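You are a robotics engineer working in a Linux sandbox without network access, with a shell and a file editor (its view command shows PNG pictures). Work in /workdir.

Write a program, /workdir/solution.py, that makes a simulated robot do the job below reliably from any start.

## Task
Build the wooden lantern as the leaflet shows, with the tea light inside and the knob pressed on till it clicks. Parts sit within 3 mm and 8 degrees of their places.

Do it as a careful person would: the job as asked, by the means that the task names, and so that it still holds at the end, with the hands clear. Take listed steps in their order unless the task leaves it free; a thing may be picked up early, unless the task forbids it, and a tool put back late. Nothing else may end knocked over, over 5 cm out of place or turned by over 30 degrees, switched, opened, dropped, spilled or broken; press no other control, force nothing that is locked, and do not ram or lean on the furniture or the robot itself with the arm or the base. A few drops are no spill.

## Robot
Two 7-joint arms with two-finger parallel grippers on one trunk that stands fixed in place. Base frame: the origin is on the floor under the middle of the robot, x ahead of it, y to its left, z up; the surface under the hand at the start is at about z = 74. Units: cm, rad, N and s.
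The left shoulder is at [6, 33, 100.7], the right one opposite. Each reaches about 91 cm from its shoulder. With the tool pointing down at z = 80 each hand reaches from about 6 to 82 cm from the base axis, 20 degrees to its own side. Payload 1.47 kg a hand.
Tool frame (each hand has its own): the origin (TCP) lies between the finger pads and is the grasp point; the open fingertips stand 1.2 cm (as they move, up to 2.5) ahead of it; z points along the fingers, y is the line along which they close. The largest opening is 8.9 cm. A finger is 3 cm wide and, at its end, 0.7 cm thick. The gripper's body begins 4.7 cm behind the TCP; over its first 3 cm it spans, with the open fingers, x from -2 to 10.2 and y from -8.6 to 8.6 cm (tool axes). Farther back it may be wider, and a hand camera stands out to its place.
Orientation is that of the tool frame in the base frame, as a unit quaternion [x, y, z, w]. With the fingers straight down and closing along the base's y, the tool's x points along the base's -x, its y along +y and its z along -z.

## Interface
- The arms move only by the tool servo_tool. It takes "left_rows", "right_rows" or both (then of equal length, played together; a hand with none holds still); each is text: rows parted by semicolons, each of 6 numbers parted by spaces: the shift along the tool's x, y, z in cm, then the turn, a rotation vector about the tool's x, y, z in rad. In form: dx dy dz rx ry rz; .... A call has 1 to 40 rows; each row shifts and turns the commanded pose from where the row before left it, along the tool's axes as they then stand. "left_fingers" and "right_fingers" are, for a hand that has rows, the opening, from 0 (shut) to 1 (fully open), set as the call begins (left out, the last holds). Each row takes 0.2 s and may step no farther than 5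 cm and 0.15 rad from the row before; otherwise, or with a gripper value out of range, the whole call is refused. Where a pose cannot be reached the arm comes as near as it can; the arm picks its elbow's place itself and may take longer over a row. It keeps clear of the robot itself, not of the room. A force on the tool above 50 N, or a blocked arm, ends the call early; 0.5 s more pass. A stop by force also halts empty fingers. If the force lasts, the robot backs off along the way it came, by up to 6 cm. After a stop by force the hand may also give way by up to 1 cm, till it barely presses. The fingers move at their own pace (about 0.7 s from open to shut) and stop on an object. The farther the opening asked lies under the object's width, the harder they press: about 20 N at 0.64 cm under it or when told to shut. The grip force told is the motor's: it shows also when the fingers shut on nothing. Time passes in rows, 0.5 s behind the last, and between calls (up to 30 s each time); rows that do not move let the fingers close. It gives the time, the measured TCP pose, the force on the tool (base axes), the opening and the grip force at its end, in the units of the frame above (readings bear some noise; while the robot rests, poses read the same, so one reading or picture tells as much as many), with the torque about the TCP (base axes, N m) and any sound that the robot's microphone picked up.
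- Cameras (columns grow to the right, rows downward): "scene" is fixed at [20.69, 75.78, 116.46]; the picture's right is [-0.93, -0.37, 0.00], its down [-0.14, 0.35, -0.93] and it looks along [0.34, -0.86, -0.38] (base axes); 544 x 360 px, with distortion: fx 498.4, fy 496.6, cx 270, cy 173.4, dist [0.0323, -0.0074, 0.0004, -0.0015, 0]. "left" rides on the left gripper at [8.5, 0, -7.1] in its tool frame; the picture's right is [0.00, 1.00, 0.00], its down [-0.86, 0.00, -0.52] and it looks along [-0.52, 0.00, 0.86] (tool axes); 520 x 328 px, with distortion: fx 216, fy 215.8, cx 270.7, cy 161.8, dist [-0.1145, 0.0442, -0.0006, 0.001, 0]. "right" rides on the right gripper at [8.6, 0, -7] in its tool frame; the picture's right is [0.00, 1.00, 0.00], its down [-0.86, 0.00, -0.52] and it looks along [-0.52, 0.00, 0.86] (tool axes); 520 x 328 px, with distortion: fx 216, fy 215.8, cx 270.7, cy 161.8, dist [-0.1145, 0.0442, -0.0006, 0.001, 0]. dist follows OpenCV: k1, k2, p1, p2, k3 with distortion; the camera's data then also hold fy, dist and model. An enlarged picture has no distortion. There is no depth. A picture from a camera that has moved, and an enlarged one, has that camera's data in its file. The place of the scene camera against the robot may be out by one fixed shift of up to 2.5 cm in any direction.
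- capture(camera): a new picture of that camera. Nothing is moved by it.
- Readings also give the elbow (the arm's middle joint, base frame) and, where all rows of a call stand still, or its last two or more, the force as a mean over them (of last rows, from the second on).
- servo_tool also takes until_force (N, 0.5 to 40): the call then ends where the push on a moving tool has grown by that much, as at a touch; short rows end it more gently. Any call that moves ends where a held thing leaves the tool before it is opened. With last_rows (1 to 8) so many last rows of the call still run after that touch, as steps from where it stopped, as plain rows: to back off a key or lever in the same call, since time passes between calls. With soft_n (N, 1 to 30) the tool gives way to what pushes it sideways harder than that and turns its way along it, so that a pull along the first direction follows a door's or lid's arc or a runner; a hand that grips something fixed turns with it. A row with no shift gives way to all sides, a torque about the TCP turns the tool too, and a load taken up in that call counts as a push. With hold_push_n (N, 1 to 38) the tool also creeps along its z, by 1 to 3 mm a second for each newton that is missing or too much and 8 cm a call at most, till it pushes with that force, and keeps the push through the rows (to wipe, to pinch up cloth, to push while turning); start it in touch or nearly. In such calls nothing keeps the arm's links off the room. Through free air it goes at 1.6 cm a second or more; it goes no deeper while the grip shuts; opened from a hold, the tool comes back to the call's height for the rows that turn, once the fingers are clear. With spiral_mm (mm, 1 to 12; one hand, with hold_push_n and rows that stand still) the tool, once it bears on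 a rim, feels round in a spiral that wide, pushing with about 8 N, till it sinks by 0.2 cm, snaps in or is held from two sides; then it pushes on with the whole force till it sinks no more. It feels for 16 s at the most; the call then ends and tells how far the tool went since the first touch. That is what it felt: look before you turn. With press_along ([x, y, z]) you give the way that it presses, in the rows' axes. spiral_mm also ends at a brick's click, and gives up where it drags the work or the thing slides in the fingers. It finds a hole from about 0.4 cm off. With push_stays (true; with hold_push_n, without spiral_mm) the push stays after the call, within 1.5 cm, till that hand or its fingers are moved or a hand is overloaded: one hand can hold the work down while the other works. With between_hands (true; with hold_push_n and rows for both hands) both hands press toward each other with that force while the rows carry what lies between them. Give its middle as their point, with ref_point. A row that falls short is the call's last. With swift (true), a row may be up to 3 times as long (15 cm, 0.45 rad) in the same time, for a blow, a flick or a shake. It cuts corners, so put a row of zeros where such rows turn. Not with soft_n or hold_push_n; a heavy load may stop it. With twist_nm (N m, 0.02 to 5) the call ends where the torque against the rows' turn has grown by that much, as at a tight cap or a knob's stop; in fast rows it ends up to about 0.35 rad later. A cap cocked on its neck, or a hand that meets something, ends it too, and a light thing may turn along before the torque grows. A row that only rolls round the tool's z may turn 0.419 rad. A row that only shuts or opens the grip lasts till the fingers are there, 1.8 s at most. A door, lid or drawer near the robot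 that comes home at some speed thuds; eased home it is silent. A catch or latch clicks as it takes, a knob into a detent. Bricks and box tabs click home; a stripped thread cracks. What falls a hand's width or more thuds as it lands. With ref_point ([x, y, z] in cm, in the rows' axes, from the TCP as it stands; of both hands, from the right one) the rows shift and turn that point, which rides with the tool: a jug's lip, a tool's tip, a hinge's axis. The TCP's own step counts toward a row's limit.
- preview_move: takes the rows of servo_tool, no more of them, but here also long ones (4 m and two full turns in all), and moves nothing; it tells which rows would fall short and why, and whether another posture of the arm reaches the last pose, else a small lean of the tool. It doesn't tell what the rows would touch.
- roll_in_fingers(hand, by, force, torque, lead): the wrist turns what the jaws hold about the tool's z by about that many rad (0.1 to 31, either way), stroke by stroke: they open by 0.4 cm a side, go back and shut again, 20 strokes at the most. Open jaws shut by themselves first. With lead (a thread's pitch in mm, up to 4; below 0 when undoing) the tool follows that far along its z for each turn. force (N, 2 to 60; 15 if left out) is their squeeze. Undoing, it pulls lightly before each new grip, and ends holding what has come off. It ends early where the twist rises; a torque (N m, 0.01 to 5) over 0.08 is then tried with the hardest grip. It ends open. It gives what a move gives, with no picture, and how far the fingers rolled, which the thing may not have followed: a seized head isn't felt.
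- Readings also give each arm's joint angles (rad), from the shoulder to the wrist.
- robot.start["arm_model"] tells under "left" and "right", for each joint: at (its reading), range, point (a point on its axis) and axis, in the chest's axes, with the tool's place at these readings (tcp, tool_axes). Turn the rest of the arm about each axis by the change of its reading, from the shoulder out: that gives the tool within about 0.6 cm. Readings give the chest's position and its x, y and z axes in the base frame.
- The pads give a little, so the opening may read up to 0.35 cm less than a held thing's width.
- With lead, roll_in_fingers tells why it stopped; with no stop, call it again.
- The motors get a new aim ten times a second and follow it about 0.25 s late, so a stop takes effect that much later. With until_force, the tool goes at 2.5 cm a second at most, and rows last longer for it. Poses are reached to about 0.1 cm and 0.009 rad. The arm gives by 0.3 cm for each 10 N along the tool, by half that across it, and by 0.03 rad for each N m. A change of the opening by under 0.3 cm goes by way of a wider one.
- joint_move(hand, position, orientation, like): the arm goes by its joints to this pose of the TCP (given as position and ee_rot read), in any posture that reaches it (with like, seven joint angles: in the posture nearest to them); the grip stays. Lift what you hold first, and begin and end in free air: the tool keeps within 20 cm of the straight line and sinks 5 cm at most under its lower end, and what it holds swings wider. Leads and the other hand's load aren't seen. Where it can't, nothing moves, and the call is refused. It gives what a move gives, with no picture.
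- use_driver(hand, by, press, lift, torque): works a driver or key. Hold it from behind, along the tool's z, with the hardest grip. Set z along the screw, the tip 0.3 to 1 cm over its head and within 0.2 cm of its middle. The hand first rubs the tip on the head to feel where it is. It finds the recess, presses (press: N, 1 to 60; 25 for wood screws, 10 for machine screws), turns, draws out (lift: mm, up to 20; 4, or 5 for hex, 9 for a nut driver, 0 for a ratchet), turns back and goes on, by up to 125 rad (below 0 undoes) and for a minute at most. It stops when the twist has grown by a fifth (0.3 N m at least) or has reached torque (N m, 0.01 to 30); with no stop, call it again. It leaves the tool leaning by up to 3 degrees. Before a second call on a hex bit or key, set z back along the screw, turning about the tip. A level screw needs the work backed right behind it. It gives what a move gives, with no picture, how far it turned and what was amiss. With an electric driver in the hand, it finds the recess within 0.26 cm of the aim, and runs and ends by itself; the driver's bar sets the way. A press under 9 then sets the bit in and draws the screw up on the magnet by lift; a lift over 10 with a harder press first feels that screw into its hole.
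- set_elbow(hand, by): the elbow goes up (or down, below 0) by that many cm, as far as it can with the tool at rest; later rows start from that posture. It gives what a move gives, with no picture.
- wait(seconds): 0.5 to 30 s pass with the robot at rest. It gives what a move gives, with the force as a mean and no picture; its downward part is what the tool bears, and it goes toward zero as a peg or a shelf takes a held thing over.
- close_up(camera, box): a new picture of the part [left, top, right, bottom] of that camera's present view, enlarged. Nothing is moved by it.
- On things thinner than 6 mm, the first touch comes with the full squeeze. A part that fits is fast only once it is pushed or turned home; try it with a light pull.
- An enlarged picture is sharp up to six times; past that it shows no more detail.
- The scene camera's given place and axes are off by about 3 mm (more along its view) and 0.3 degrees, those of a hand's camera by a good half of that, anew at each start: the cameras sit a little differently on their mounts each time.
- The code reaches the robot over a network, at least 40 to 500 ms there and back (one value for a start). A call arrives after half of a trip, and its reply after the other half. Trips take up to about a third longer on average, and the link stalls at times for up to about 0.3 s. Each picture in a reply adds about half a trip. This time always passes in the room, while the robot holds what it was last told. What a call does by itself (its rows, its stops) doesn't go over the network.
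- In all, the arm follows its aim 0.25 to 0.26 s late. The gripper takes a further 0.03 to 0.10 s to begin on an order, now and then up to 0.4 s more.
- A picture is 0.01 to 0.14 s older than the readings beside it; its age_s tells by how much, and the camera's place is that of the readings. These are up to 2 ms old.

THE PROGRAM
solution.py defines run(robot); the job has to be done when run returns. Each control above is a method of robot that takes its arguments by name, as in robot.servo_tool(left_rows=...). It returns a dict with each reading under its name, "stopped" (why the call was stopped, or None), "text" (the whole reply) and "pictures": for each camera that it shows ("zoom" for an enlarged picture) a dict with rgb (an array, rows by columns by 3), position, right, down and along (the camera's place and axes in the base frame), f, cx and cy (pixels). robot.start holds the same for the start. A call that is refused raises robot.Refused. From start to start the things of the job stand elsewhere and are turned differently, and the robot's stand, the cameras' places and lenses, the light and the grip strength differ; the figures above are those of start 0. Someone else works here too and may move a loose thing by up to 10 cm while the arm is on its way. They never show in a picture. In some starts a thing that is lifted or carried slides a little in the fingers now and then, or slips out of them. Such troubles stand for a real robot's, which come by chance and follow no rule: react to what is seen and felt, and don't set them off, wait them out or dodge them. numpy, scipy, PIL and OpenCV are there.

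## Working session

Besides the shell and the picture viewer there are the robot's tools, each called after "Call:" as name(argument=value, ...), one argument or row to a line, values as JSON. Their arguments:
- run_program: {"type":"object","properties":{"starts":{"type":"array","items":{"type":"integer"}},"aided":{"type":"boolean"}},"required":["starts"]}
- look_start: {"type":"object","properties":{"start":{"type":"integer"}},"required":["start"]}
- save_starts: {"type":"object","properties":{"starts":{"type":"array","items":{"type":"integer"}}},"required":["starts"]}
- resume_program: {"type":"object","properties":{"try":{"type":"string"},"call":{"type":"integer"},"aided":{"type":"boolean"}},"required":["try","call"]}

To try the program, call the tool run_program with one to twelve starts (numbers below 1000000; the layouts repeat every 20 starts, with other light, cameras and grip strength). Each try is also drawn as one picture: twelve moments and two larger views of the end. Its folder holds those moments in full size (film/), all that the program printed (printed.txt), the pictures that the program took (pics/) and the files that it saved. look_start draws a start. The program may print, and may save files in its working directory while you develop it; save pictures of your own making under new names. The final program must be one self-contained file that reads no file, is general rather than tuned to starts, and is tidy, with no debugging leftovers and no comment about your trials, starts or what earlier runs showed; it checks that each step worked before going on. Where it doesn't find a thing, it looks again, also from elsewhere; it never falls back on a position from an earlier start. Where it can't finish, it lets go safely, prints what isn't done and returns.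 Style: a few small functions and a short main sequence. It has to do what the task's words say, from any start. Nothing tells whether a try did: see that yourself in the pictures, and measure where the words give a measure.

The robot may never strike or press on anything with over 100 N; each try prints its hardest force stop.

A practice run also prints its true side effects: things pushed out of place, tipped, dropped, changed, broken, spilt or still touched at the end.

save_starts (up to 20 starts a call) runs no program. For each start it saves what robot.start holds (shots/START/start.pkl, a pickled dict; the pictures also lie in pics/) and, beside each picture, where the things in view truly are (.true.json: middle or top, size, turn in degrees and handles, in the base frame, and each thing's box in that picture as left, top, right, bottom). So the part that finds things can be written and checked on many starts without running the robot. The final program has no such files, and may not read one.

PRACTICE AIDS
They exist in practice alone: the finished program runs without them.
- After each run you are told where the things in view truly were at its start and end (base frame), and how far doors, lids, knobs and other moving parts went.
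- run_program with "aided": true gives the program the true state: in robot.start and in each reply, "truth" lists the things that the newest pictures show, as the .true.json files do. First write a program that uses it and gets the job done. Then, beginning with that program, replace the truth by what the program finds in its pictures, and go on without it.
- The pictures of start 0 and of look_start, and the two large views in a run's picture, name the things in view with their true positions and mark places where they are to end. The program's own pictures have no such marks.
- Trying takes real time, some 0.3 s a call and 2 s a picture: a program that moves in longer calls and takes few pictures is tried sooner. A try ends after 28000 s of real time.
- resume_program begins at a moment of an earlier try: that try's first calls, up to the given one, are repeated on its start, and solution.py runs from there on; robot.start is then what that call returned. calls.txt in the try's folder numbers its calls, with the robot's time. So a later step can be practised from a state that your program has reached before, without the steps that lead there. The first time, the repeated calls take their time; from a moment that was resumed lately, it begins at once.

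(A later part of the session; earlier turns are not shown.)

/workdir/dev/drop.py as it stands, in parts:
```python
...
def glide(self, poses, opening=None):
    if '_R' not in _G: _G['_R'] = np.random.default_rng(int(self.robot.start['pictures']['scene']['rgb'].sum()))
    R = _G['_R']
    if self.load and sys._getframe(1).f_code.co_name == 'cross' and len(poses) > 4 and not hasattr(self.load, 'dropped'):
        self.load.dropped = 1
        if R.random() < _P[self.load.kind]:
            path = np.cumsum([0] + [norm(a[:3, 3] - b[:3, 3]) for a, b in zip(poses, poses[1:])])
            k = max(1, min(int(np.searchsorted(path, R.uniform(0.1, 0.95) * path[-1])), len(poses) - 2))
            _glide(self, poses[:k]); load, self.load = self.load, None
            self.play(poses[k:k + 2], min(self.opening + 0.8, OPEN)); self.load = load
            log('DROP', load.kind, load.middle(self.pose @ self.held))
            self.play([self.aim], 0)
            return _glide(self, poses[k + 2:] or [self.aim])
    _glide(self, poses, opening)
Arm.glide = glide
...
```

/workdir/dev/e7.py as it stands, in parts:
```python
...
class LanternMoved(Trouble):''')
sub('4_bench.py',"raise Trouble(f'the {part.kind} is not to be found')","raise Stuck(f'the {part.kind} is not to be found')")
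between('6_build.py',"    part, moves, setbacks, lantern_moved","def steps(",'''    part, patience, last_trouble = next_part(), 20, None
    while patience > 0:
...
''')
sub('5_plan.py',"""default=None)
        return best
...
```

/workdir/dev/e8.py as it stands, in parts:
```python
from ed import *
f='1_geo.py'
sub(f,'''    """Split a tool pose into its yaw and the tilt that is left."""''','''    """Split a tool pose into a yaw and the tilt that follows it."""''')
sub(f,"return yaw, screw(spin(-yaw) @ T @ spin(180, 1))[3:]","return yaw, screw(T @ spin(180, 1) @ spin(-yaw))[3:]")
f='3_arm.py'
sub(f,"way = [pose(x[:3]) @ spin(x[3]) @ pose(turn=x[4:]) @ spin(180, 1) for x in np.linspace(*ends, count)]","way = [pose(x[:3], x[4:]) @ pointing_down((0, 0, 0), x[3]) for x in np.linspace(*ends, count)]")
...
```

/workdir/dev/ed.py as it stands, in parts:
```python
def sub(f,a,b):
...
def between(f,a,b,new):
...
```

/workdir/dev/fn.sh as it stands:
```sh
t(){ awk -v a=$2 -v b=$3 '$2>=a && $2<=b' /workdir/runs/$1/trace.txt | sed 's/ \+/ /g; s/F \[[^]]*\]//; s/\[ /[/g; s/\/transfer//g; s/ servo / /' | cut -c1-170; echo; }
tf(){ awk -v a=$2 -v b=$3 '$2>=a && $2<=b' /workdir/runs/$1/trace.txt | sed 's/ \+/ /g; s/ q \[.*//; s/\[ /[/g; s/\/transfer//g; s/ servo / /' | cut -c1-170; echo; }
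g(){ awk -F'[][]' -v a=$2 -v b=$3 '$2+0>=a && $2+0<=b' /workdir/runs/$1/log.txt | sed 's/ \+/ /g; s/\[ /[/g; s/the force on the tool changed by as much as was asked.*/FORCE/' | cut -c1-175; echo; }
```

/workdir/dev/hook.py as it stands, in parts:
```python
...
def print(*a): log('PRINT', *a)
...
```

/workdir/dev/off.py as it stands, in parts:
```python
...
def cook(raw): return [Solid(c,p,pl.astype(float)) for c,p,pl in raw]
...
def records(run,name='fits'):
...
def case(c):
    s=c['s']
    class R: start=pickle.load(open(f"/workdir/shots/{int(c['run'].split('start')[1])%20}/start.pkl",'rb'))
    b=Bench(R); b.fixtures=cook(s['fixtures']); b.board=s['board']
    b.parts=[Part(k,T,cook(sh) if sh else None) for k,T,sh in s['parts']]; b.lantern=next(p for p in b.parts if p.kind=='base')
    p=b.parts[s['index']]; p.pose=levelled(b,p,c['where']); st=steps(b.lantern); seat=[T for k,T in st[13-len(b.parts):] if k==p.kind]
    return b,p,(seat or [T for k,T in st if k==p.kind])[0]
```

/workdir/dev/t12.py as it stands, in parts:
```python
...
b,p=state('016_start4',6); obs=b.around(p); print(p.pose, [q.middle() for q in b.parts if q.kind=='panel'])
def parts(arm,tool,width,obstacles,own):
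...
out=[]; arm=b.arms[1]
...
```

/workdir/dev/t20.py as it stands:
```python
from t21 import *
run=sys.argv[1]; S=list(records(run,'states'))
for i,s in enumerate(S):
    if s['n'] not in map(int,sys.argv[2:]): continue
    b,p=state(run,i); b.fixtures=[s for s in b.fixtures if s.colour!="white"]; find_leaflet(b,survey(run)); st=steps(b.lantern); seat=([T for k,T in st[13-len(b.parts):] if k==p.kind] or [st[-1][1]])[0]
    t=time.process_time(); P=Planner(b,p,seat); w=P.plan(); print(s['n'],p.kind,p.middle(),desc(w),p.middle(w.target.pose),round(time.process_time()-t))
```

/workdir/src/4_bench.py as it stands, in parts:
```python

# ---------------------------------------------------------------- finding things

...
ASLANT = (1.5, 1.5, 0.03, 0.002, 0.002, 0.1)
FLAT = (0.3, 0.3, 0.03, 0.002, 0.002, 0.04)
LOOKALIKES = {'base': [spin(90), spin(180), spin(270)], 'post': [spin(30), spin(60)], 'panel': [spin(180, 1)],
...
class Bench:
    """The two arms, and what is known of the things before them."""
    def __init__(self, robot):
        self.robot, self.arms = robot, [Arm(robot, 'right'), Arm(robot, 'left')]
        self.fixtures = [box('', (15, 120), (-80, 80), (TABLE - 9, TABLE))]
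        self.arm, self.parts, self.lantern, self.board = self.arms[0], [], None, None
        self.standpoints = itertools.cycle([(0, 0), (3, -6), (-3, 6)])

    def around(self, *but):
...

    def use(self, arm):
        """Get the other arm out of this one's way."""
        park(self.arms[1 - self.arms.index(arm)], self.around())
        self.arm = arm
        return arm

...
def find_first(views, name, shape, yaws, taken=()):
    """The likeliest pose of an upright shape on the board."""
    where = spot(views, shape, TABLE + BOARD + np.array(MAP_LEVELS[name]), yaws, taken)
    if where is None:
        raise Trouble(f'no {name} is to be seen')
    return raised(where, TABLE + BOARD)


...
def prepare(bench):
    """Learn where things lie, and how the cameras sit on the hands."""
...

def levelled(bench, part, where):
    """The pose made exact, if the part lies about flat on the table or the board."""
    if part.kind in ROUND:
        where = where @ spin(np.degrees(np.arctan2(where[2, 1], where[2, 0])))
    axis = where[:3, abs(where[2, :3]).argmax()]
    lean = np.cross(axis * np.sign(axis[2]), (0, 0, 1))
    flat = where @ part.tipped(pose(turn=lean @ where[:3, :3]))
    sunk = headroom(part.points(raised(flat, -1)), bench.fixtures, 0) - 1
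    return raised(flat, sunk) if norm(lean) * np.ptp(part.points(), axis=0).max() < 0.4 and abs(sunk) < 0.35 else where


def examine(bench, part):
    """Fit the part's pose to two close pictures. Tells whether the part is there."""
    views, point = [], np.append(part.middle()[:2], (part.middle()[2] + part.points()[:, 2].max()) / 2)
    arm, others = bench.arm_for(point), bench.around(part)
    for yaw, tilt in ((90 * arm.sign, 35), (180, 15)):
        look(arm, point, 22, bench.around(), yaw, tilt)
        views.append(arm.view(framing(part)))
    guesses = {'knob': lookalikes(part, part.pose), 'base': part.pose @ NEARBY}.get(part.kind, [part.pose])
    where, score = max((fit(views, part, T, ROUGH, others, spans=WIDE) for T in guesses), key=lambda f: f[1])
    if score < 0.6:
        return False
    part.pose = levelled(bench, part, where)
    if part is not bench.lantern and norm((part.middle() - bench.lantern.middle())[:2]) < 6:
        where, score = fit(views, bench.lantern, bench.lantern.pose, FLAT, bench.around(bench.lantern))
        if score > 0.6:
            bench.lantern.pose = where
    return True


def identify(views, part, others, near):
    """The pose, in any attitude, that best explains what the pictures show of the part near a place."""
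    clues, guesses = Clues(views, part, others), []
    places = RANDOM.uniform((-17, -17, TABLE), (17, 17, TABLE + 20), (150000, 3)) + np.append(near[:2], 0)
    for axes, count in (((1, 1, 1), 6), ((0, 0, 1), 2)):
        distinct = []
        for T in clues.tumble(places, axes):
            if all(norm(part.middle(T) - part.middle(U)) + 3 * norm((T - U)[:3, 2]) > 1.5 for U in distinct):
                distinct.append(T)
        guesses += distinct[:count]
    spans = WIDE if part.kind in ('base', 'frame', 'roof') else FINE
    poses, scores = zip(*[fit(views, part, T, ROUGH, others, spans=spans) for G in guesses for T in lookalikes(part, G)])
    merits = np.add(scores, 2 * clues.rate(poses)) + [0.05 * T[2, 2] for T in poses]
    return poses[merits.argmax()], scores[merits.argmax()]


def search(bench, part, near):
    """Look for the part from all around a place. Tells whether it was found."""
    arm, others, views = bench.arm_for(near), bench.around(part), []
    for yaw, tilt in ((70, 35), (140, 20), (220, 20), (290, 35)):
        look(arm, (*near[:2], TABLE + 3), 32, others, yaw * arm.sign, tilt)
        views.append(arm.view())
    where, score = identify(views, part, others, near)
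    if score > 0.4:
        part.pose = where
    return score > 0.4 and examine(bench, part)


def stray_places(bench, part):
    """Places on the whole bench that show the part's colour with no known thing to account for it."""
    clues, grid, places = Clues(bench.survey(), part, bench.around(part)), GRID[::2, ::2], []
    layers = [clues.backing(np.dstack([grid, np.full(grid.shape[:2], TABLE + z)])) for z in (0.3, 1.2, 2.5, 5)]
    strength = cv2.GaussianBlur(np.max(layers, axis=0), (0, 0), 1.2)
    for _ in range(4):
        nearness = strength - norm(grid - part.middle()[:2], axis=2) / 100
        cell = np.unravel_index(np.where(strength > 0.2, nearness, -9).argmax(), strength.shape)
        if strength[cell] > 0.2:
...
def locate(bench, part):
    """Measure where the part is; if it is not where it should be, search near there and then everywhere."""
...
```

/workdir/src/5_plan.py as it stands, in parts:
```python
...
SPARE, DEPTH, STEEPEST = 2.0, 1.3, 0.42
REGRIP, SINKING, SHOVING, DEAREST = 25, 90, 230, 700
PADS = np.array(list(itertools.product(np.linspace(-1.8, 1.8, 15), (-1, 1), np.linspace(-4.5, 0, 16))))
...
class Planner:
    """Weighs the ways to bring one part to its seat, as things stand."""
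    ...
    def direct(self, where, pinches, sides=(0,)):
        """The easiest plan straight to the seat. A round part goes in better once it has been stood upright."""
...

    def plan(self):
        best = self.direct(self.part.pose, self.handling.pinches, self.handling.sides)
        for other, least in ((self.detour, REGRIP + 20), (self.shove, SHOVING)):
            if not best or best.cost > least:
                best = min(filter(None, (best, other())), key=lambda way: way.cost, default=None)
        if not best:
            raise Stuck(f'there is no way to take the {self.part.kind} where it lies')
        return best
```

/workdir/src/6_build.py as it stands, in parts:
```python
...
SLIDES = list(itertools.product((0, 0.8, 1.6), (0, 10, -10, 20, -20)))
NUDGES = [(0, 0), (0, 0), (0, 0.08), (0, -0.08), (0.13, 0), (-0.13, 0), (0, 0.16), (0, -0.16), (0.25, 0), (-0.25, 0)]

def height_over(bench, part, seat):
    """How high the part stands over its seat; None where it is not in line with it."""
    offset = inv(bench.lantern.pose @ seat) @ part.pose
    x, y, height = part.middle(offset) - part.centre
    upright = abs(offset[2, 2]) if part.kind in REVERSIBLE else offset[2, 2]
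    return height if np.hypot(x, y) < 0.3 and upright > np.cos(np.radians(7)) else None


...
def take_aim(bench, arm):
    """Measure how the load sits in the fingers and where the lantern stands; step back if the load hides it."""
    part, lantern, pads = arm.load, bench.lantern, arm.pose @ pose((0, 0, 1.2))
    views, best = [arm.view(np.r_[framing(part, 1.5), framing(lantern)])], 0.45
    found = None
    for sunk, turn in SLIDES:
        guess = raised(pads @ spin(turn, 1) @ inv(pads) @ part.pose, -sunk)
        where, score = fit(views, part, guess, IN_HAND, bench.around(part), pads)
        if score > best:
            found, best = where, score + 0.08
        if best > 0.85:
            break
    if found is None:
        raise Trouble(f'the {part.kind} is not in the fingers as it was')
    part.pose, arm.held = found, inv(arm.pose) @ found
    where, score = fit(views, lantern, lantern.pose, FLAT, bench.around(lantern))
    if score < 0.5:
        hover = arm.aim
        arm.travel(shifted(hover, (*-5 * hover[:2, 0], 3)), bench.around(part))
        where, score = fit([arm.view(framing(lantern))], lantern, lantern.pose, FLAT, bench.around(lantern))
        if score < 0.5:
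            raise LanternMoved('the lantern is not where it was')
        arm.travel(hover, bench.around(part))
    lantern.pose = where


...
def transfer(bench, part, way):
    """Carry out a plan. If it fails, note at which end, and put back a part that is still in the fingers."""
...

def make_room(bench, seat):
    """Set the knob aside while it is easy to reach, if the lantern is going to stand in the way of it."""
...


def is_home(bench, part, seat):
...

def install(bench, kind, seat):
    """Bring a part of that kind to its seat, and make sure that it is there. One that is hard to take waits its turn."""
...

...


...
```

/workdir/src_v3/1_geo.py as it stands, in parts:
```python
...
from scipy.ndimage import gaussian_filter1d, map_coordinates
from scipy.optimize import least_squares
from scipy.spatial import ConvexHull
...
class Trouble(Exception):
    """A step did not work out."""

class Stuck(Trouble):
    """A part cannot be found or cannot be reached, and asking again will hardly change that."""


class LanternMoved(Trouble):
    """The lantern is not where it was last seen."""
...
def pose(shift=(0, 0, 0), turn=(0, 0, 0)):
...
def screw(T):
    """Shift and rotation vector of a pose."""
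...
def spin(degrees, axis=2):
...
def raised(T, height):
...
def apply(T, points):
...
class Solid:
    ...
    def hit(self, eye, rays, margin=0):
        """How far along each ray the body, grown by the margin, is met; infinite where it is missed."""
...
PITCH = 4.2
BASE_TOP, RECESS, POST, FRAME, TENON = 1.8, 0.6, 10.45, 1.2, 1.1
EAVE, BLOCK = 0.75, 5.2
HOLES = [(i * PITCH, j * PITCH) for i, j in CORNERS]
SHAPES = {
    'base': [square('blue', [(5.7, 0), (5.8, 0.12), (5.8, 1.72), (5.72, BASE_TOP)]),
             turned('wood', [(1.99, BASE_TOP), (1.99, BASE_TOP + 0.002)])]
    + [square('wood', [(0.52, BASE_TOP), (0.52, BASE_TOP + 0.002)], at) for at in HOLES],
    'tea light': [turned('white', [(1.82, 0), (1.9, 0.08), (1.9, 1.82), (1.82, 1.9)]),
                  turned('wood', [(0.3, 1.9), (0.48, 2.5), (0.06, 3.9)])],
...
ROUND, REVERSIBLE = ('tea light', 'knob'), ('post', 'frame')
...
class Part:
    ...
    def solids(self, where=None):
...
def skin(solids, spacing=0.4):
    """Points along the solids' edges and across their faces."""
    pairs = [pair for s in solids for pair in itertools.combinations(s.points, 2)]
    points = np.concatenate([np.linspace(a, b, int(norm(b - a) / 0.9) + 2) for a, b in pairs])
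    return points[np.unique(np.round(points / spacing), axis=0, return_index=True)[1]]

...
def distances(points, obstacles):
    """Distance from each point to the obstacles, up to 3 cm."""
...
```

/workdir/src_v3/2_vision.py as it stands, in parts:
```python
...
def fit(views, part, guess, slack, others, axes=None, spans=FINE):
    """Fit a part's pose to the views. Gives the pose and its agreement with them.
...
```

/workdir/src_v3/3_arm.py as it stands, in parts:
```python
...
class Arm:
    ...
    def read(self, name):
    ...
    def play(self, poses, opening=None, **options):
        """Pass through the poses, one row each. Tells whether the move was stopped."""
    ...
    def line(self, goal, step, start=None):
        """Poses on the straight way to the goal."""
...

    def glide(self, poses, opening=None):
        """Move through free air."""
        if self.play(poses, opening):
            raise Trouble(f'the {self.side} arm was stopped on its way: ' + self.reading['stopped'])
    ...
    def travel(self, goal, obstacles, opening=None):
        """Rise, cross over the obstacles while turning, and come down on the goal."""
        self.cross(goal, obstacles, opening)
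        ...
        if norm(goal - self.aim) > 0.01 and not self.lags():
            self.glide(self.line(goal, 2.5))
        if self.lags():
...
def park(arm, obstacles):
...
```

```bash
cd /workdir && . dev/fn.sh; grep -E "fit#.*examine panel.* 81\.[89]|plan panel.*seat" runs/021_start41/log.txt | sed 's/ \+/ /g' | cut -c1-175; tf 021_start41 1025 1048; t 021_start41 946 957; echo 43; g 021_start43 700 1500 | grep -v "fit#.*identify\|^.*identify panel near" | cut -c1-150 | sed 's/d=\[[^]]*\] \[[^]]*\]//; s/stopped in row [0-9]* ([a-z]* hand)://; s/\/transfer//g' | head -70
```

```text
[438] plan panel l w0.4 cost 8 seat pick [49 16 85] yaw 90 lean -0 [ 40 -22 0 44 -69] put [59 -2 87] yaw 91 lean -0 [ 57 -33 0 63 -56] call 222
[489] fit#39 call 249 examine panel l s=0.85 d=[-0. 0.01 -0.06] [ 0.1 0.1 -0. ] at [59.24 -1.57 81.8 ] tilt 0 err [ 0.04 -0.17 -0.1 ] tyaw -89.0 ttilt 0
[500] plan panel l w0.4 cost 7 seat pick [53 16 85] yaw 90 lean -0 [ 44 -20 0 47 -70] put [55 -6 87] yaw 181 lean 0 [ 56 -38 0 61 39] call 254
[564] plan panel l w0.4 cost 6 seat pick [53 12 86] yaw -74 lean 0 [ 45 -24 0 50 130] put [55 -6 87] yaw 181 lean 0 [ 56 -38 0 61 39] call 285
[620] fit#49 call 311 examine panel r s=0.95 d=[-0.02 0.03 -0.01] [ 0. -0.3 -0.2] at [55.11 -5.74 81.86] tilt 0 err [-0.09 -0.04 -0.04] tyaw -179.0 ttilt 0
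[636] plan panel l w0.4 cost 7 seat pick [57 16 85] yaw 90 lean -0 [ 47 -18 0 49 -72] put [55 3 87] yaw 181 lean 0 [ 51 -32 0 56 33] call 318
[685] fit#55 call 342 examine panel l s=0.98 d=[ 0.1 0.01 -0.11] [ 0.1 -0.1 -0.2] at [55.16 2.65 81.8 ] tilt 0 err [ 0.06 -0.05 -0.1 ] tyaw 1.0 ttilt 0
[696] plan panel l w0.4 cost 3 seat pick [61 16 85] yaw 90 lean -0 [ 51 -17 0 53 -73] put [51 -2 87] yaw 91 lean -0 [ 50 -38 0 55 -52] call 347
[946] plan panel r w7.3 cost 35 seat pick [ 61 -37 77] yaw 269 lean -53 [ 53 -22 39 74 139] put [49 -2 89] yaw 1 lean 37 [ 36 42 42 25 105] call 455
[1000] plan panel r w7.3 cost 41 seat pick [ 61 -30 77] yaw 89 lean -52 [ 54 21 39 75 -139] put [49 -2 89] yaw 1 lean 37 [ 36 42 42 25 105] call 477
[1060] fit#78 call 504 examine panel r s=0.98 d=[ 0.12 -0.13 0. ] [0. 0.1 0.1] at [50.75 -1.8 81.95] tilt 0 err [-0.05 0. 0.05] tyaw 91.0 ttilt 0
486 1026.2 r cross/travel/enter [48.8, -1.7, 98.68] F [-0.7, 0.2, -0.2] w 7.25 28.1
487 1027.3 r travel/enter/seat_load [48.8, -1.56, 96.68] F [0.0, 0.5, 0.7] w 7.25 28.0
489 1029.4 r enter/seat_load [48.52, -1.68, 96.01] F [0.1, -0.7, 0.5] w 7.25 28.0
490 1030.6 r settle/enter/seat_load [48.45, -1.59, 95.3] F [0.3, -0.1, -1.2] w 7.25 27.9
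491 1032.6 r enter/seat_load [48.44, -1.61, 95.07] F [-0.6, -0.4, 1.1] w 7.25 28.6
492 1034.1 r enter/seat_load [48.43, -1.64, 96.86] F [0.0, -0.6, -0.9] w 7.25 28.2
494 1036.1 r enter/seat_load [48.61, -1.72, 96.16] F [0.0, 0.7, 0.5] w 7.25 27.7
495 1037.3 r settle/enter/seat_load [48.62, -1.76, 95.36] F [-0.8, -0.4, 0.3] w 7.25 28.0
496 1038.4 r settle/enter/seat_load [48.58, -1.65, 95.39] F [0.4, -0.8, 0.8] w 7.25 28.2
497 1041.6 r enter/seat_load [48.59, -1.77, 94.19] F [-0.9, -0.1, -0.5] w 7.25 28.3
498 1045.1 r lower/seat_load [48.56, -1.79, 89.17] F [0.3, 0.1, 2.5] w 7.25 27.9
499 1046.8 r grip/let_go [48.57, -1.79, 89.15] F [0.0, 0.5, 0.2] w 8.48 0.0

454 946.1 r cross/travel/look [60.12, -32.73, 87.91]  w 8.87 0.1 q [-0.7 0.24 0.72 2.18 -0.31 0.51 0.23] e [17. -37. 128.]
456 953.6 r cross/travel/take [60.54, -35.92, 81.85]  w 8.87 0.1 q [-1.23 1.11 1.14 1.77 -0.2 0.98 -1.59] e [20. -57. 112.]
457 954.7 r grip/let_go [60.53, -35.9, 81.84]  w 8.87 0.1 q [-1.23 1.11 1.14 1.77 -0.2 0.98 -1.59] e [20. -57. 112.]
458 955.9 r let_go [60.46, -35.7, 82.01]  w 8.87 0.1 q [-1.23 1.1 1.15 1.77 -0.19 0.99 -1.59] e [19. -57. 112.]

43
[716] fit#51 call 334 examine panel l s=0.92  at [53.67 5.07 78.18] tilt 82 err [0.07 0.07 -0.02] tyaw 1.0 ttilt 82
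[716] plan panel l w7.3 cost 493 rest pick [54 9 79] yaw -90 lean -6 [56 -25 3 77 113] put [41 34 78] yaw 270 lean -15 [28 -5 19 31 117] call 334
[739] fit#52 call 337 take panel l s=1.00  at [53.66 4.99 78.15] tilt 82 err [0.06 -0.01 -0.05] tyaw 1.0 ttilt 82
[743] stop 338 take [54.91, 9.32, 81.5] [0.2, -0.5, 0.6]  FORCE
[746] PRINT Trying again: the fingers met something on their way to the panel
[757] fit#53 call 344 examine panel l s=0.94  at [53.64 5.08 78.18] tilt 81 err [0.04 0.08 -0.02] tyaw 1.0 ttilt 81
[757] plan panel l w0 cost 581 rest pick [54 -3 82] yaw 0 lean 0 [52 -37 0 51 -143] put [54 2 82] yaw 0 lean 0 [50 -33 0 48 -147] call 344
[785] stop 347 shove [53.61, -2.87, 83.54] [-0.4, -0.7, 1.6]  FORCE
[803] fit#54 call 356 examine panel l s=0.39  at [53.28 10.13 77.56] tilt 81 err [-0.32 5.13 -0.64] tyaw 1.0 ttilt 
[838] fit#56 call 370 examine panel l s=0.95  at [53.65 5.08 78.15] tilt 81 err [0.05 0.08 -0.05] tyaw 1.0 ttilt 
[838] plan panel r w0 cost 547 rest pick [46 6 79] yaw -75 lean 20 [53 50 14 62 45] put [51 7 79] yaw -75 lean 20 [57 47 14 67 49] call 370
[870] stop 375 shove [46.34, 5.62, 78.73] [-0.8, 0.2, 0.4]  FORCE
[894] fit#57 call 386 examine panel l s=0.08  at [58.12 5.53 78.63] tilt 75 err [0.92 0.13 0.43] tyaw -22.0 ttilt
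[929] fit#59 call 401 examine panel l s=0.60  at [57.22 5.55 78.05] tilt 69 err [0.02 0.15 -0.15] tyaw -22.0 ttilt 
[929] plan panel l w7.3 cost 334 rest pick [58 8 78] yaw 250 lean 7 [61 -22 6 84 90] put [41 32 77] yaw 270 lean -15 [29 -8 19 31 120] call 401
[953] fit#60 call 404 take panel l s=0.86  at [57.19 5.52 78.06] tilt 69 err [-0.01 0.12 -0.14] tyaw -22.0 ttilt 69
[958] stop 405 take [59.08, 7.65, 80.38] [0.3, 0.0, 0.4]  FORCE
[961] PRINT Trying again: the fingers met something on their way to the panel
[973] fit#61 call 413 examine panel l s=0.59  at [57.14 5.52 77.93] tilt 69 err [0.04 0.12 -0.17] tyaw -20.0 ttilt 
[1009] fit#63 call 428 examine panel l s=0.90  at [57.16 5.5 78.06] tilt 69 err [0.06 0.1 -0.04] tyaw -20.0 ttilt 
[1009] plan panel r w0 cost 518 rest pick [51 11 79] yaw -45 lean 0 [56 44 0 52 91] put [55 8 79] yaw -45 lean 0 [56 40 0 53 95] call 428
[1041] stop 433 shove [51.21, 11.31, 78.84] [-0.2, -0.3, 0.6]  FORCE
[1043] stop 434 shove [53.05, 9.45, 78.84] [-2.1, -0.9, 1.1]  FORCE
[1058] fit#64 call 443 examine panel r s=0.02  at [61.31 2.11 77.87] tilt 69 err [3.61 -3.09 -0.33] tyaw -24.0 ttilt 6
[1098] fit#66 call 460 examine panel l s=0.62  at [57.72 5.29 78.07] tilt 69 err [0.02 0.09 -0.13] tyaw -24.0 ttilt 6
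[1098] plan panel l w7.3 cost 283 rest pick [59 9 78] yaw 246 lean 0 [61 -24 0 85 90] put [41 34 77] yaw 270 lean -22 [29 -9 27 36 129] call 460
[1122] fit#67 call 463 take panel l s=0.84  at [57.69 5.28 78.07] tilt 69 err [-0.01 0.08 -0.13] tyaw -24.0 ttilt 69
[1126] stop 464 take [60.58, 8.62, 80.91] [-0.2, -0.3, 0.7]  FORCE
[1129] PRINT Trying again: the fingers met something on their way to the panel
[1142] fit#68 call 472 examine panel l s=0.89  at [57.69 5.32 78.11] tilt 69 err [-0.01 0.12 -0.09] tyaw -24.0 ttilt 
[1142] plan panel r w7.3 cost 373 rest pick [59 9 78] yaw 246 lean 0 [66 32 14 93 36] put [62 -27 77] yaw 135 lean -22 [44 10 26 27 -84] call 472
[1174] PRINT Trying again: the right arm does not get to where it should
[1189] fit#69 call 486 examine panel l s=0.89  at [57.71 5.32 78.11] tilt 69 err [0.01 0.12 -0.09] tyaw -24.0 ttilt 6
[1189] plan panel l w7.3 cost 403 rest pick [59 9 78] yaw 246 lean 0 [61 -24 0 85 90] put [41 34 77] yaw 270 lean -22 [29 -9 27 36 129] call 486
[1214] fit#70 call 489 take panel l s=0.82  at [57.67 5.3 78.09] tilt 69 err [-0.03 0.1 -0.11] tyaw -24.0 ttilt 69
[1218] stop 490 take [60.48, 8.67, 80.9] [0.6, 0.6, 0.9]  FORCE
[1221] PRINT Trying again: the fingers met something on their way to the panel
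[1234] fit#71 call 498 examine panel l s=0.89  at [57.68 5.31 78.08] tilt 69 err [0.08 0.11 -0.02] tyaw -23.0 ttilt 69
[1234] plan panel r w0.4 cost 430 rest pick [54 6 80] yaw -86 lean 22 [48 63 68 62 -14] put [41 -33 81] yaw 3 lean -6 [37 -22 31 67 -127] call 498
[1269] fit#72 call 506 take panel r s=1.00  at [57.55 5.31 78.08] tilt 69 err [-0.05 0.11 -0.02] tyaw -23.0 ttilt 69
[1286] PRINT Trying again: the fingers did not close on the panel
[1301] fit#73 call 522 examine panel l s=0.02  at [57.17 4.95 78.12] tilt 71 err [-5.73 -0.15 0.42] tyaw -36.0 tti
[1339] fit#75 call 537 examine panel l s=0.98  at [62.93 5.2 77.66] tilt 65 err [0.03 0.1 -0.04] tyaw -36.0 ttilt 
[1339] plan panel r w7.3 cost 289 rest pick [63 4 80] yaw 234 lean 4 [65 27 12 93 27] put [59 -16 77] yaw 270 lean -22 [47 11 25 39 104] call 537
[1367] PRINT Trying again: the right arm does not get to where it should
[1384] fit#76 call 551 examine panel l s=0.97  at [62.92 5.31 77.6 ] tilt 66 err [0.02 0.11 -0.1 ] tyaw -36.0 ttilt
[1384] plan panel l w7.3 cost 324 rest pick [63 4 79] yaw 235 lean 3 [65 -27 0 101 81] put [58 -23 77] yaw 135 lean -22 [60 -47 1 31 4] call 551
[1405] PRINT Trying again: the left arm does not get to where it should
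[1418] fit#77 call 560 examine panel l s=0.99  at [62.98 5.33 77.51] tilt 66 err [-0.02 0.13 -0.09] tyaw -35.0 ttilt
[1418] plan panel r w7.3 cost 358 rest pick [63 4 79] yaw 235 lean 3 [65 28 12 92 28] put [59 -16 77] yaw 270 lean -22 [47 11 25 39 104] call 560
[1445] PRINT Trying again: the right arm does not get to where it should
[1463] fit#78 call 574 examine panel l s=0.97  at [63.04 5.45 77.44] tilt 66 err [0.04 0.15 -0.16] tyaw -35.0 ttilt 
[1463] plan panel r w0 cost 365 rest pick [67 -3 77] yaw -75 lean 0 [60 27 0 59 79] put [65 2 77] yaw -75 lean 0 [62 31 0 62 74] call 574
[1487] stop 578 travel/shove [68.15, -3.46, 85.43] [0.4, -1.7, 4.1]  the force on the tool passed its limit at 
[1496] PRINT Trying again: the right arm was stopped on its way:  the force on the tool passed its limit at 50 N (the re
```

View /workdir/runs/021_start43/film.png

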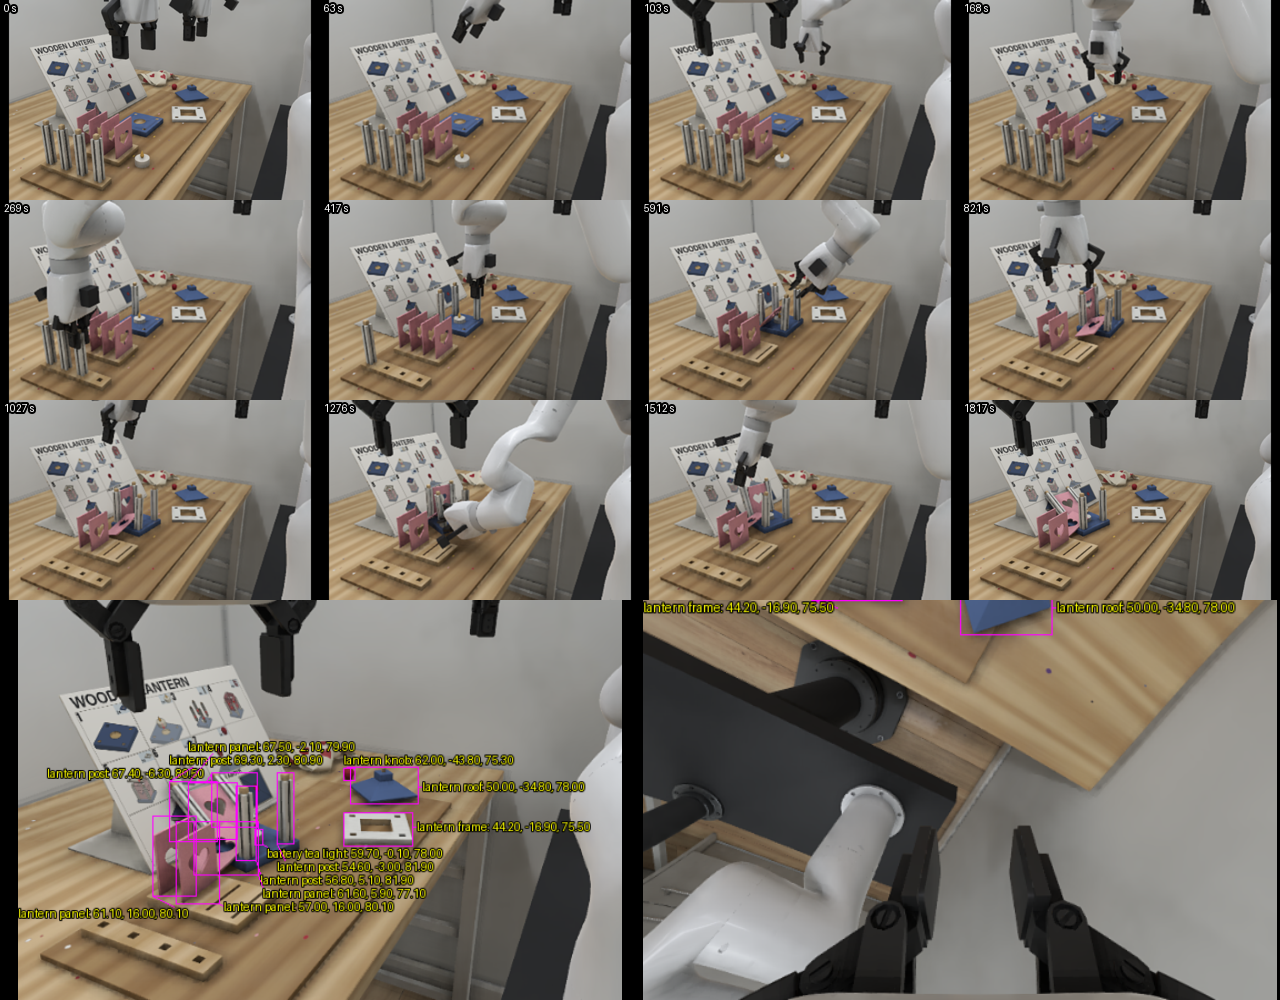

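```bash
cd /workdir && cat > dev/e9.py <<'E'
from ed import *
sub('1_geo.py', 'import least_squares', 'import least_squares, linprog')
between('1_geo.py', 'class Stuck(', '# ------', '''class Stuck(Trouble):
    """A part cannot be found or is hard to reach, and asking again at once will hardly change that."""


''')
sub('1_geo.py', 'int(norm(b - a) / 0.9) + 2', 'int(norm(b - a) / min(2.25 * spacing, 0.9)) + 2')
sub('3_arm.py', '''    def glide(self, poses, opening=None):
        """Move through free air."""
        if self.play(poses, opening):''', '''    def glide(self, poses, opening=None, **options):
        """Move through free air."""
        if self.play(poses, opening, **options):''')
sub('3_arm.py', 'self.glide(self.line(goal, 2.5))', 'self.glide(self.line(goal, 0.5), until_force=8)')
sub('3_arm.py', 'and come down on the goal', 'and come down gently on the goal')
sub('4_bench.py', 'FLAT = (0.3, 0.3, 0.03,', 'FLAT = (0.3, 0.3, 0.015,')
sub('4_bench.py', '''        self.standpoints =''', '''        self.built, self.upset = {}, False
        self.standpoints =''')
sub('4_bench.py', '''    def use(self, arm):''', '''    def fasten(self, part, seat):
        """Count the part as a piece of the lantern."""
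        self.parts.remove(part)
        self.built[part] = seat
        self.lantern.shape += part.solids(seat)

    def loosen(self, part):
        """Count a piece of the lantern as a part of its own again. Gives its seat."""
        seat = self.built.pop(part)
        part.pose, part.put_off = self.lantern.pose @ seat, 0
        self.parts.append(part)
        self.lantern.shape = SHAPES['base'] + [s for piece, T in self.built.items() for s in piece.solids(T)]
        return seat

    def on_lantern(self, part):
        return part is not self.lantern and norm((part.middle() - self.lantern.middle())[:2]) < 6.5

    def use(self, arm):''')
between('4_bench.py', 'def levelled(', 'def examine(', '''def settled(part, obstacles):
    """The pose in which the part rests on what is under it, if that is close to the pose that it seems to have."""
    points, middle, limits = apply(part.pose, skin(part.shape, 0.15)), part.middle(), np.array((0.5, 0.14, 0.14))
    rises = np.array([100 - s.hit(points + (0, 0, 100), np.array([0, 0, -1])) for s in obstacles])
    rise = rises.max(axis=0, where=rises < 0.7, initial=-9)
    x, y, _ = (points - middle).T
    lowest = linprog((1, 0, 0), -np.c_[np.ones(len(x)), y, -x], -rise, bounds=np.c_[-limits, limits])
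    if not lowest.success or (abs(lowest.x) > 0.99 * limits).any():
        return part.pose
    return raised(pose(middle, (*lowest.x[1:], 0)) @ pose(-middle) @ part.pose, lowest.x[0])


''')
between('4_bench.py', '    part.pose = levelled(', 'def identify(', '''    part.pose = where
    if bench.on_lantern(part):
        where, score = fit(views, bench.lantern, bench.lantern.pose, FLAT, bench.around(bench.lantern))
        bench.lantern.pose = where if score > 0.6 else bench.lantern.pose
    else:
        part.pose = settled(part, bench.fixtures if part is bench.lantern else others)
    if part.kind in ROUND:
        part.pose = part.pose @ spin(np.degrees(np.arctan2(part.pose[2, 1], part.pose[2, 0])))
    return True


''')
sub('5_plan.py', 'REGRIP, SINKING, SHOVING, DEAREST = 25, 90, 230, 700', 'REGRIP, SINKING, SHOVING, DEAREST = 25, 90, 230, 600')
between('5_plan.py', '    def plan(self):', None, '''    def plan(self, budget):
        """The easiest thing to do next."""
        best = self.direct(self.part.pose, self.handling.pinches, self.handling.sides)
        for other, least in ((self.detour, REGRIP + 30), (self.shove, SHOVING)):
            if least < min(budget, best.cost if best else budget):
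                best = min(filter(None, (best, other())), key=lambda way: way.cost, default=None)
        if not best or best.cost > budget:
            raise Stuck(f'the {self.part.kind} is hard to take where it lies')
        return best
''')
sub('6_build.py', '''    return height if np.hypot(x, y) < 0.3 and upright > np.cos(np.radians(7)) else None''',
'''    askew = part.kind == 'panel' and abs(offset[1, 0]) > 0.09
    return height if np.hypot(x, y) < 0.4 and upright > np.cos(np.radians(7)) and not askew else None''')
sub('6_build.py', "raise LanternMoved(", "raise Trouble(")
sub('6_build.py', "NUDGES = ", "BUDGETS = (50, 200, 350, DEAREST, DEAREST)\nNUDGES = ")
sub('6_build.py', 'def make_room(bench, seat):', 'def make_room(bench, seat):')
between('6_build.py', 'def install(', None, '''def bring_home(bench, part, seat):
    """Work on a part until it is seen in its seat. Tells whether that came about."""
    for attempt in range(10):
        try:
            locate(bench, part)
            if is_home(bench, part, seat):
                return True
            if attempt or part.put_off:
                bench.upset = True
                locate(bench, bench.lantern)
            budget = max(BUDGETS[part.put_off], 350 * bench.on_lantern(part))
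            transfer(bench, part, Planner(bench, part, seat).plan(budget))
        except Stuck as trouble:
            print('Putting off:', trouble)
            break
        except (Trouble, bench.robot.Refused) as trouble:
            print('Trying again:', trouble)
    return False


def install(bench, kind, seats):
    """Fill the seats with parts of that kind. One that is hard to take waits, and so does the seat that it lies by."""
    def appeal(seat):
        where = bench.lantern.pose @ seat
        room = min([distances(apply(p.pose, skin(p.shape)), part.solids(where)).min() for p in others] + [3])
        return room + 10 * (norm(part.middle() - part.middle(where)) < 3)

    while seats:
        part, *others = sorted((p for p in bench.parts if p.kind == kind), key=lambda p: (p.put_off, p.pose[0, 3]))
        if part.put_off == len(BUDGETS):
            raise Trouble(f'the {kind} could not be put in')
        seat = max(seats, key=appeal)
        if bring_home(bench, part, seat):
            bench.fasten(part, seat)
            seats = [T for T in seats if T is not seat]
        else:
            part.put_off += 1


def go_over(bench):
    """After a mishap, see that the posts and panels are still in their seats, and put them back if not."""
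    for _ in range(3):
        if bench.upset:
            bench.upset = False
            for part in [p for p in bench.built if p.kind in ('post', 'panel')]:
                install(bench, part.kind, [bench.loosen(part)])


def steps(lantern):
    """The leaflet's steps: the seats on the base for each kind of part, with the far ones first."""
    def far_first(seats):
        return sorted(seats, key=lambda T: -norm((lantern.pose @ T)[:2, 3] - (0, 33)))

    deck = BASE_TOP + POST
    return {'tea light': [pose((0, 0, BASE_TOP - RECESS))],
            'post': far_first(pose((x, y, BASE_TOP)) for x, y in HOLES),
            'panel': far_first(spin(yaw) @ pose((0, PITCH, BASE_TOP)) for yaw in range(0, 360, 90)),
            'frame': [pose((0, 0, deck))],
            'roof': [pose((0, 0, deck + FRAME - EAVE))],
            'knob': [pose((0, 0, deck + FRAME - EAVE + BLOCK))]}


def run(robot):
    bench = Bench(robot)
    try:
        prepare(bench)
        make_room(bench, steps(bench.lantern)['knob'][0])
        for kind, seats in steps(bench.lantern).items():
            install(bench, kind, seats)
            if kind in ('post', 'panel'):
                go_over(bench)
        print('The lantern is built.')
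    except (Trouble, robot.Refused) as trouble:
        left = [part.kind for part in bench.parts if part is not bench.lantern]
        print(f'Not done: {trouble}. Not in place:', ', '.join(left) or 'all parts')
    for arm in bench.arms:
        with contextlib.suppress(Trouble, robot.Refused):
            park(arm, bench.around())
''')
E
cd dev && python3 e9.py && sed -i 's/def glide(self, poses, opening=None):/def glide(self, poses, opening=None, **o):/; s/^    _glide(self, poses, opening)$/    _glide(self, poses, opening, **o)/' drop.py && python3 - <<'E'
s=open('/workdir/dev/off.py').read()
s=s.replace("p.pose=levelled(b,p,c['where']); st=steps(b.lantern)","p.pose=c['where']; p.pose=p.pose if b.on_lantern(p) else settled(p,b.around(p)); st=flat(b)")
s+="\ndef flat(b): return [(k,T) for k,L in steps(b.lantern).items() for T in L]\n"
open('/workdir/dev/off.py','w').write(s)
E
sed -i 's/\.plan()/.plan(DEAREST)/' t14.py t20.py; sed -i 's/st=steps(b.lantern)/st=flat(b)/' t20.py; cat > t24.py <<'E'
# settle: change of pose, against the truth
from off import *
for run in sys.argv[1:]:
    S=list(records(run,'states')); out=[]
    for j,r in enumerate(records(run)):
        if r['name']!='examine' or not r['truth']: continue
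        p=Part(r['kind'],r['where'],cook(r['shape'])); t=min(r['truth'],key=lambda t:norm(p.middle()-t['centre']))
        if norm(p.middle()-t['centre'])>0.6 or p.middle()[2]>79.5 and r['kind']!='panel' : continue
        t0=time.process_time(); T=settled(p,cook(r['others'])); d=np.degrees(screw(T@inv(p.pose))[3:5])
        if r['kind']=='panel' and t['tilt']<20 and T is p.pose: continue
        out.append(f"{r['kind'][:3]} z{t['centre'][2]} t{t['tilt']} "+('kept' if T is p.pose else f"dz{p.middle()[2]-t['centre'][2]:.2f}>{p.middle(T)[2]-t['centre'][2]:.2f} r{norm(d):.0f} t{np.degrees(np.arccos(min(T[2,2],1))):.0f} roll{np.degrees(T[2,0]):.0f}")+(' SLOW' if time.process_time()-t0>1.5 else ''))
    print(run,' | '.join(dict.fromkeys(out))[:1100])
E
python3 t24.py 021_start40 021_start41 021_start44 021_start46 020_start14
```

```text
021_start40 kno z75.3 t0 dz-0.03>0.00 r1 t0 roll-0 | kno z76.2 t0 dz-0.06>0.02 r3 t0 roll0 | kno z76.2 t0 dz0.04>0.01 r0 t0 roll-0 | tea z76.8 t0 dz0.01>0.06 r1 t0 roll0 | tea z78.0 t0 kept | pan z81.9 t0 dz-0.33>0.08 r4 t4 roll4 | pan z78.5 t94 kept | pan z78.6 t94 kept | pan z75.1 t90 dz0.07>0.01 r2 t90 roll0 | pan z81.9 t0 dz-0.08>0.11 r4 t3 roll3 | pan z78.5 t90 dz-0.17>0.06 r0 t90 roll57 | pan z75.1 t90 dz-0.10>0.01 r1 t90 roll-0 | pan z75.1 t90 dz-0.11>0.01 r3 t90 roll-0 | pan z75.1 t90 dz-0.06>0.01 r3 t90 roll-0 | pan z75.1 t90 dz-0.07>0.01 r2 t90 roll0 | pan z75.1 t90 dz-0.05>0.01 r3 t90 roll0 | pan z75.1 t90 dz0.03>0.01 r1 t90 roll-0 | pan z81.9 t0 dz-0.07>0.16 r4 t4 roll4 | pan z76.5 t90 dz-0.09>-0.19 r2 t90 roll0 | pan z76.5 t91 kept | pan z75.1 t90 dz-0.03>0.01 r4 t90 roll-0 | pan z75.1 t90 dz-0.01>0.01 r3 t90 roll-0 | pan z75.1 t90 dz-0.03>0.01 r4 t90 roll0 | pan z75.1 t90 dz-0.06>0.42 r4 t90 roll6 | pan z75.1 t90 dz-0.02>0.01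 r2 t90 roll-0 | fra z75.5 t0 dz0.01>0.02 r0 t0 roll0 | roo z78.0 t0 dz0.09>0.01 r0 t0 roll-0 | kno z76.2 t0 dz-0.02>0.01 r3 t0 roll0
021_start41 kno z76.2 t0 dz0.02>0.01 r0 t0 roll0 | tea z76.8 t0 dz-0.03>0.07 r1 t0 roll0 | tea z78.0 t0 kept | pan z81.9 t0 dz-0.10>-0.04 r0 t0 roll-0 | pan z81.5 t0 dz-0.15>-0.21 r0 t0 roll-0 | pan z81.9 t0 dz-0.04>-0.03 r0 t0 roll0 | pan z81.9 t0 dz-0.10>0.23 r4 t4 roll-4 | pan z76.7 t89 dz-0.10>-0.06 r1 t88 roll-2 | pan z76.7 t89 dz-0.05>-0.05 r1 t88 roll-2 | pan z75.1 t90 dz0.02>0.02 r3 t90 roll0 | pan z75.1 t90 dz0.02>0.03 r2 t90 roll0 | pan z75.1 t90 dz0.00>0.03 r1 t90 roll0 | pan z75.1 t90 dz0.02>0.03 r2 t90 roll-0 | pan z75.1 t90 dz0.08>0.03 r2 t90 roll-0 | fra z75.5 t0 dz0.05>0.03 r0 t0 roll0 | roo z77.8 t13 dz0.10>0.07 r0 t13 roll6 | roo z78.0 t0 dz0.12>0.02 r0 t0 roll-0 | kno z76.2 t0 dz-0.04>0.01 r1 t0 roll0
021_start44 kno z76.2 t0 dz0.02>0.01 r0 t0 roll-0 | tea z76.8 t0 dz0.08>0.06 r1 t0 roll-0 | tea z78.0 t0 kept | pan z79.9 t90 dz0.02>-0.16 r0 t90 roll57 | pan z75.1 t90 dz0.17>0.01 r4 t90 roll-0 | pan z75.1 t90 dz0.11>0.01 r3 t90 roll0 | pan z75.1 t90 dz0.14>0.01 r4 t90 roll0 | pan z75.1 t90 dz0.20>0.15 r2 t90 roll2 | pan z75.1 t90 dz0.12>0.14 r1 t90 roll-2 | pan z75.1 t90 dz0.11>0.14 r1 t90 roll-2 | pan z75.1 t90 dz0.06>0.14 r1 t90 roll2 | pan z75.1 t90 dz0.14>0.18 r1 t90 roll3 | pan z75.1 t90 dz0.12>0.19 r1 t90 roll3 | pan z75.1 t90 dz0.09>0.20 r2 t91 roll-2 | pan z75.1 t90 dz0.14>0.20 r2 t91 roll-2 | pan z75.1 t90 dz0.15>0.21 r2 t91 roll2 | pan z75.1 t90 dz0.13>0.22 r2 t91 roll-2 | pan z75.1 t90 dz0.11>0.21 r4 t92 roll-0 | pan z75.1 t90 dz0.18>0.22 r2 t91 roll-2 | pan z75.1 t90 dz0.18>0.22 r2 t91 roll2 | pan z75.1 t90 dz0.18>0.22 r5 t92 roll0
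021_start46 kno z76.2 t0 dz-0.03>-0.01 r0 t0 roll0 | tea z76.8 t0 dz0.08>0.04 r1 t0 roll0 | tea z78.0 t0 kept | pan z81.5 t0 dz-0.17>-0.23 r0 t0 roll-0 | pan z81.9 t0 dz-0.01>0.15 r3 t3 roll-3 | pan z77.9 t90 kept | pan z76.3 t90 dz0.00>-0.06 r1 t90 roll18 | pan z76.3 t90 dz-0.05>0.04 r1 t90 roll20 | pan z76.3 t90 dz-0.03>0.08 r1 t90 roll20 | pan z76.3 t90 dz-0.00>0.33 r3 t92 roll22 | pan z75.1 t90 dz0.01>-0.01 r4 t90 roll0 | pan z75.1 t90 dz-0.03>-0.01 r2 t90 roll-0 | pan z75.1 t90 dz-0.01>-0.01 r2 t90 roll0 | pan z75.1 t90 dz0.00>-0.01 r2 t90 roll0 | pan z75.1 t90 dz-0.02>-0.01 r3 t90 roll0 | pan z76.5 t90 dz-0.10>-0.21 r1 t90 roll-0 | pan z75.1 t90 dz0.03>-0.01 r2 t90 roll-0 | pan z75.1 t90 dz-0.01>-0.01 r2 t90 roll-0 | fra z75.5 t0 dz0.03>-0.00 r0 t0 roll0 | roo z78.0 t0 dz0.08>-0.01 r1 t0 roll0 | roo z78.0 t0 dz0.07>-0.01 r0 t0 roll-0 | kno z76.2 t0 dz0.01>-0.01 r0 t0 roll0
020_start14 kno z75.3 t180 dz0.07>0.02 r3 t176 roll-4 | tea z76.8 t0 dz0.06>0.03 r0 t0 roll0 | tea z78.0 t0 kept | pan z76.7 t90 kept | pan z81.9 t0 dz-0.06>0.40 r1 t1 roll-1 | pan z76.0 t90 dz-0.09>-0.21 r4 t90 roll11 | pan z76.2 t90 dz-0.13>-0.18 r3 t90 roll15 | pan z76.1 t91 dz-0.05>-0.16 r4 t90 roll13 | pan z76.1 t91 dz-0.11>-0.18 r4 t91 roll12 | pan z76.1 t91 dz-0.09>-0.18 r4 t91 roll12 | pan z76.1 t91 dz-0.10>-0.25 r4 t90 roll11 | pan z76.1 t91 dz-0.08>-0.14 r2 t90 roll14 | pan z76.1 t91 dz-0.11>-0.26 r4 t90 roll12 | pan z76.4 t90 dz-0.05>-0.11 r3 t90 roll-0 | pan z75.1 t90 dz0.07>-0.02 r2 t90 roll0 | pan z81.9 t0 dz-0.04>0.07 r0 t1 roll1 | fra z75.5 t0 dz0.03>-0.02 r0 t0 roll0 | roo z78.0 t0 dz0.11>-0.02 r1 t0 roll0 | roo z78.0 t0 dz0.05>-0.03 r0 t0 roll-0 | kno z75.3 t180 dz0.09>0.01 r1 t179 roll1 | kno z75.3 t180 dz0.06>0.00 r2 t180 roll0 | kno z76.1 t90 dz0.07>0.02 r7 t90 roll57 | kno z76.2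 t0 dz0.05>-0.02 r0 t0 roll-0
```

```bash
cd /workdir && . dev/fn.sh; g 021_start45 345 900 | grep -E "plan|PRINT|examine|take_aim post" | sed 's/d=\[[^]]*\] \[[^]]*\]//; s/fit#[0-9]* call [0-9]* //; s/ call [0-9]*$//' | cut -c1-150 | head -24
```

```text
[375] examine post l s=0.97  at [45.14 6. 77.62] tilt 82 err [-0.06 0.1 -0.08] tyaw -91.0 ttilt 82
[375] plan post l w1.8 cost 99 rest pick [45 8 79] yaw 89 lean -8 [37 -30 9 30 -71] put [48 -20 77] yaw 90 lean 0 [60 -52 0 58 -38]
[430] examine post r s=0.92  at [47.64 -22.46 75.77] tilt 90 err [-0.06 -0.06 -0.03] tyaw 178.0 ttilt 90
[430] plan post r w1.8 cost 75 seat pick [48 -27 78] yaw 268 lean -45 [39 -11 40 58 138] put [43 3 86] yaw 181 lean 45 [60 33 18 103 -30]
[480] take_aim post r s=0.47  at [40.55 2.93 84.67] tilt 0 err [-0.05 0.03 0.07] tyaw -180.0 ttilt 0 of 15 first 0.47
[492] take_aim post r s=0.63  at [40.11 2.68 84.98] tilt 9 err [-0.59 -0.02 0.18] tyaw -180.0 ttilt 0 of 15 first 0.40
[501] take_aim post r s=0.81  at [41.61 2.57 84.74] tilt 11 err [0.11 -0.03 0.04] tyaw -180.0 ttilt 9 of 2 first 0.59
[508] take_aim post r s=0.47  at [40.68 2.63 84.89] tilt 0 err [0.08 -0.07 -0.01] tyaw -180.0 ttilt 1 of 15 first 0.47
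[516] take_aim post r s=0.38  at [40. 2.62 85.05] tilt 10 err [-0.5 -0.08 0.25] tyaw -179.0 ttilt 1 of 15 first 0.27
[532] PRINT Trying again: the post is not in the fingers as it was
[539] examine post r s=0.94  at [47.42 -22.49 75.74] tilt 90 err [-0.08 -0.09 -0.06] tyaw 179.0 ttilt 90
[539] plan post r w1.8 cost 110 rest pick [48 -19 77] yaw 90 lean 0 [38 18 2 37 -106] put [48 -26 78] yaw 270 lean 0 [35 10 0 29 80]
[609] examine post r s=0.91  at [47.54 -22.42 75.66] tilt 90 err [-0.06 -0.12 -0.14] tyaw -1.0 ttilt 90
[609] plan post r w1.8 cost 173 rest pick [48 -19 77] yaw 90 lean -0 [38 18 1 37 -107] put [48 -26 78] yaw 270 lean 0 [35 10 0 29 80]
[696] examine post r s=0.93  at [47.39 -22.39 75.76] tilt 90 err [-0.01 -0.09 -0.04] tyaw 178.0 ttilt 90
[696] plan post r w1.8 cost 91 rest pick [48 -19 77] yaw 90 lean 0 [38 18 2 37 -107] put [48 -26 78] yaw 270 lean 0 [35 10 0 29 80]
[760] examine post r s=0.93  at [47.62 -22.49 75.78] tilt 90 err [0.02 -0.09 -0.02] tyaw -1.0 ttilt 90
[760] plan post r w1.8 cost 94 rest pick [48 -19 77] yaw 270 lean -0 [38 18 2 37 74] put [48 -29 78] yaw 270 lean 0 [34 6 0 29 84]
[824] examine post r s=0.96  at [47.5 -32.11 75.78] tilt 90 err [-0. -0.01 -0.02] tyaw 0.0 ttilt 90
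[824] plan post r w1.8 cost 68 rest pick [48 -37 78] yaw 90 lean 8 [37 -8 7 38 -75] put [48 -28 78] yaw 270 lean 7 [35 10 9 32 70]
[873] examine post r s=0.92  at [47.57 -32.4 75.67] tilt 90 err [-0.03 -0.1 -0.13] tyaw 177.0 ttilt 90
[873] plan post r w1.8 cost 62 rest pick [48 -36 78] yaw 89 lean 15 [37 -10 15 41 -65] put [48 -28 78] yaw 270 lean 15 [36 12 17 37 60]
```

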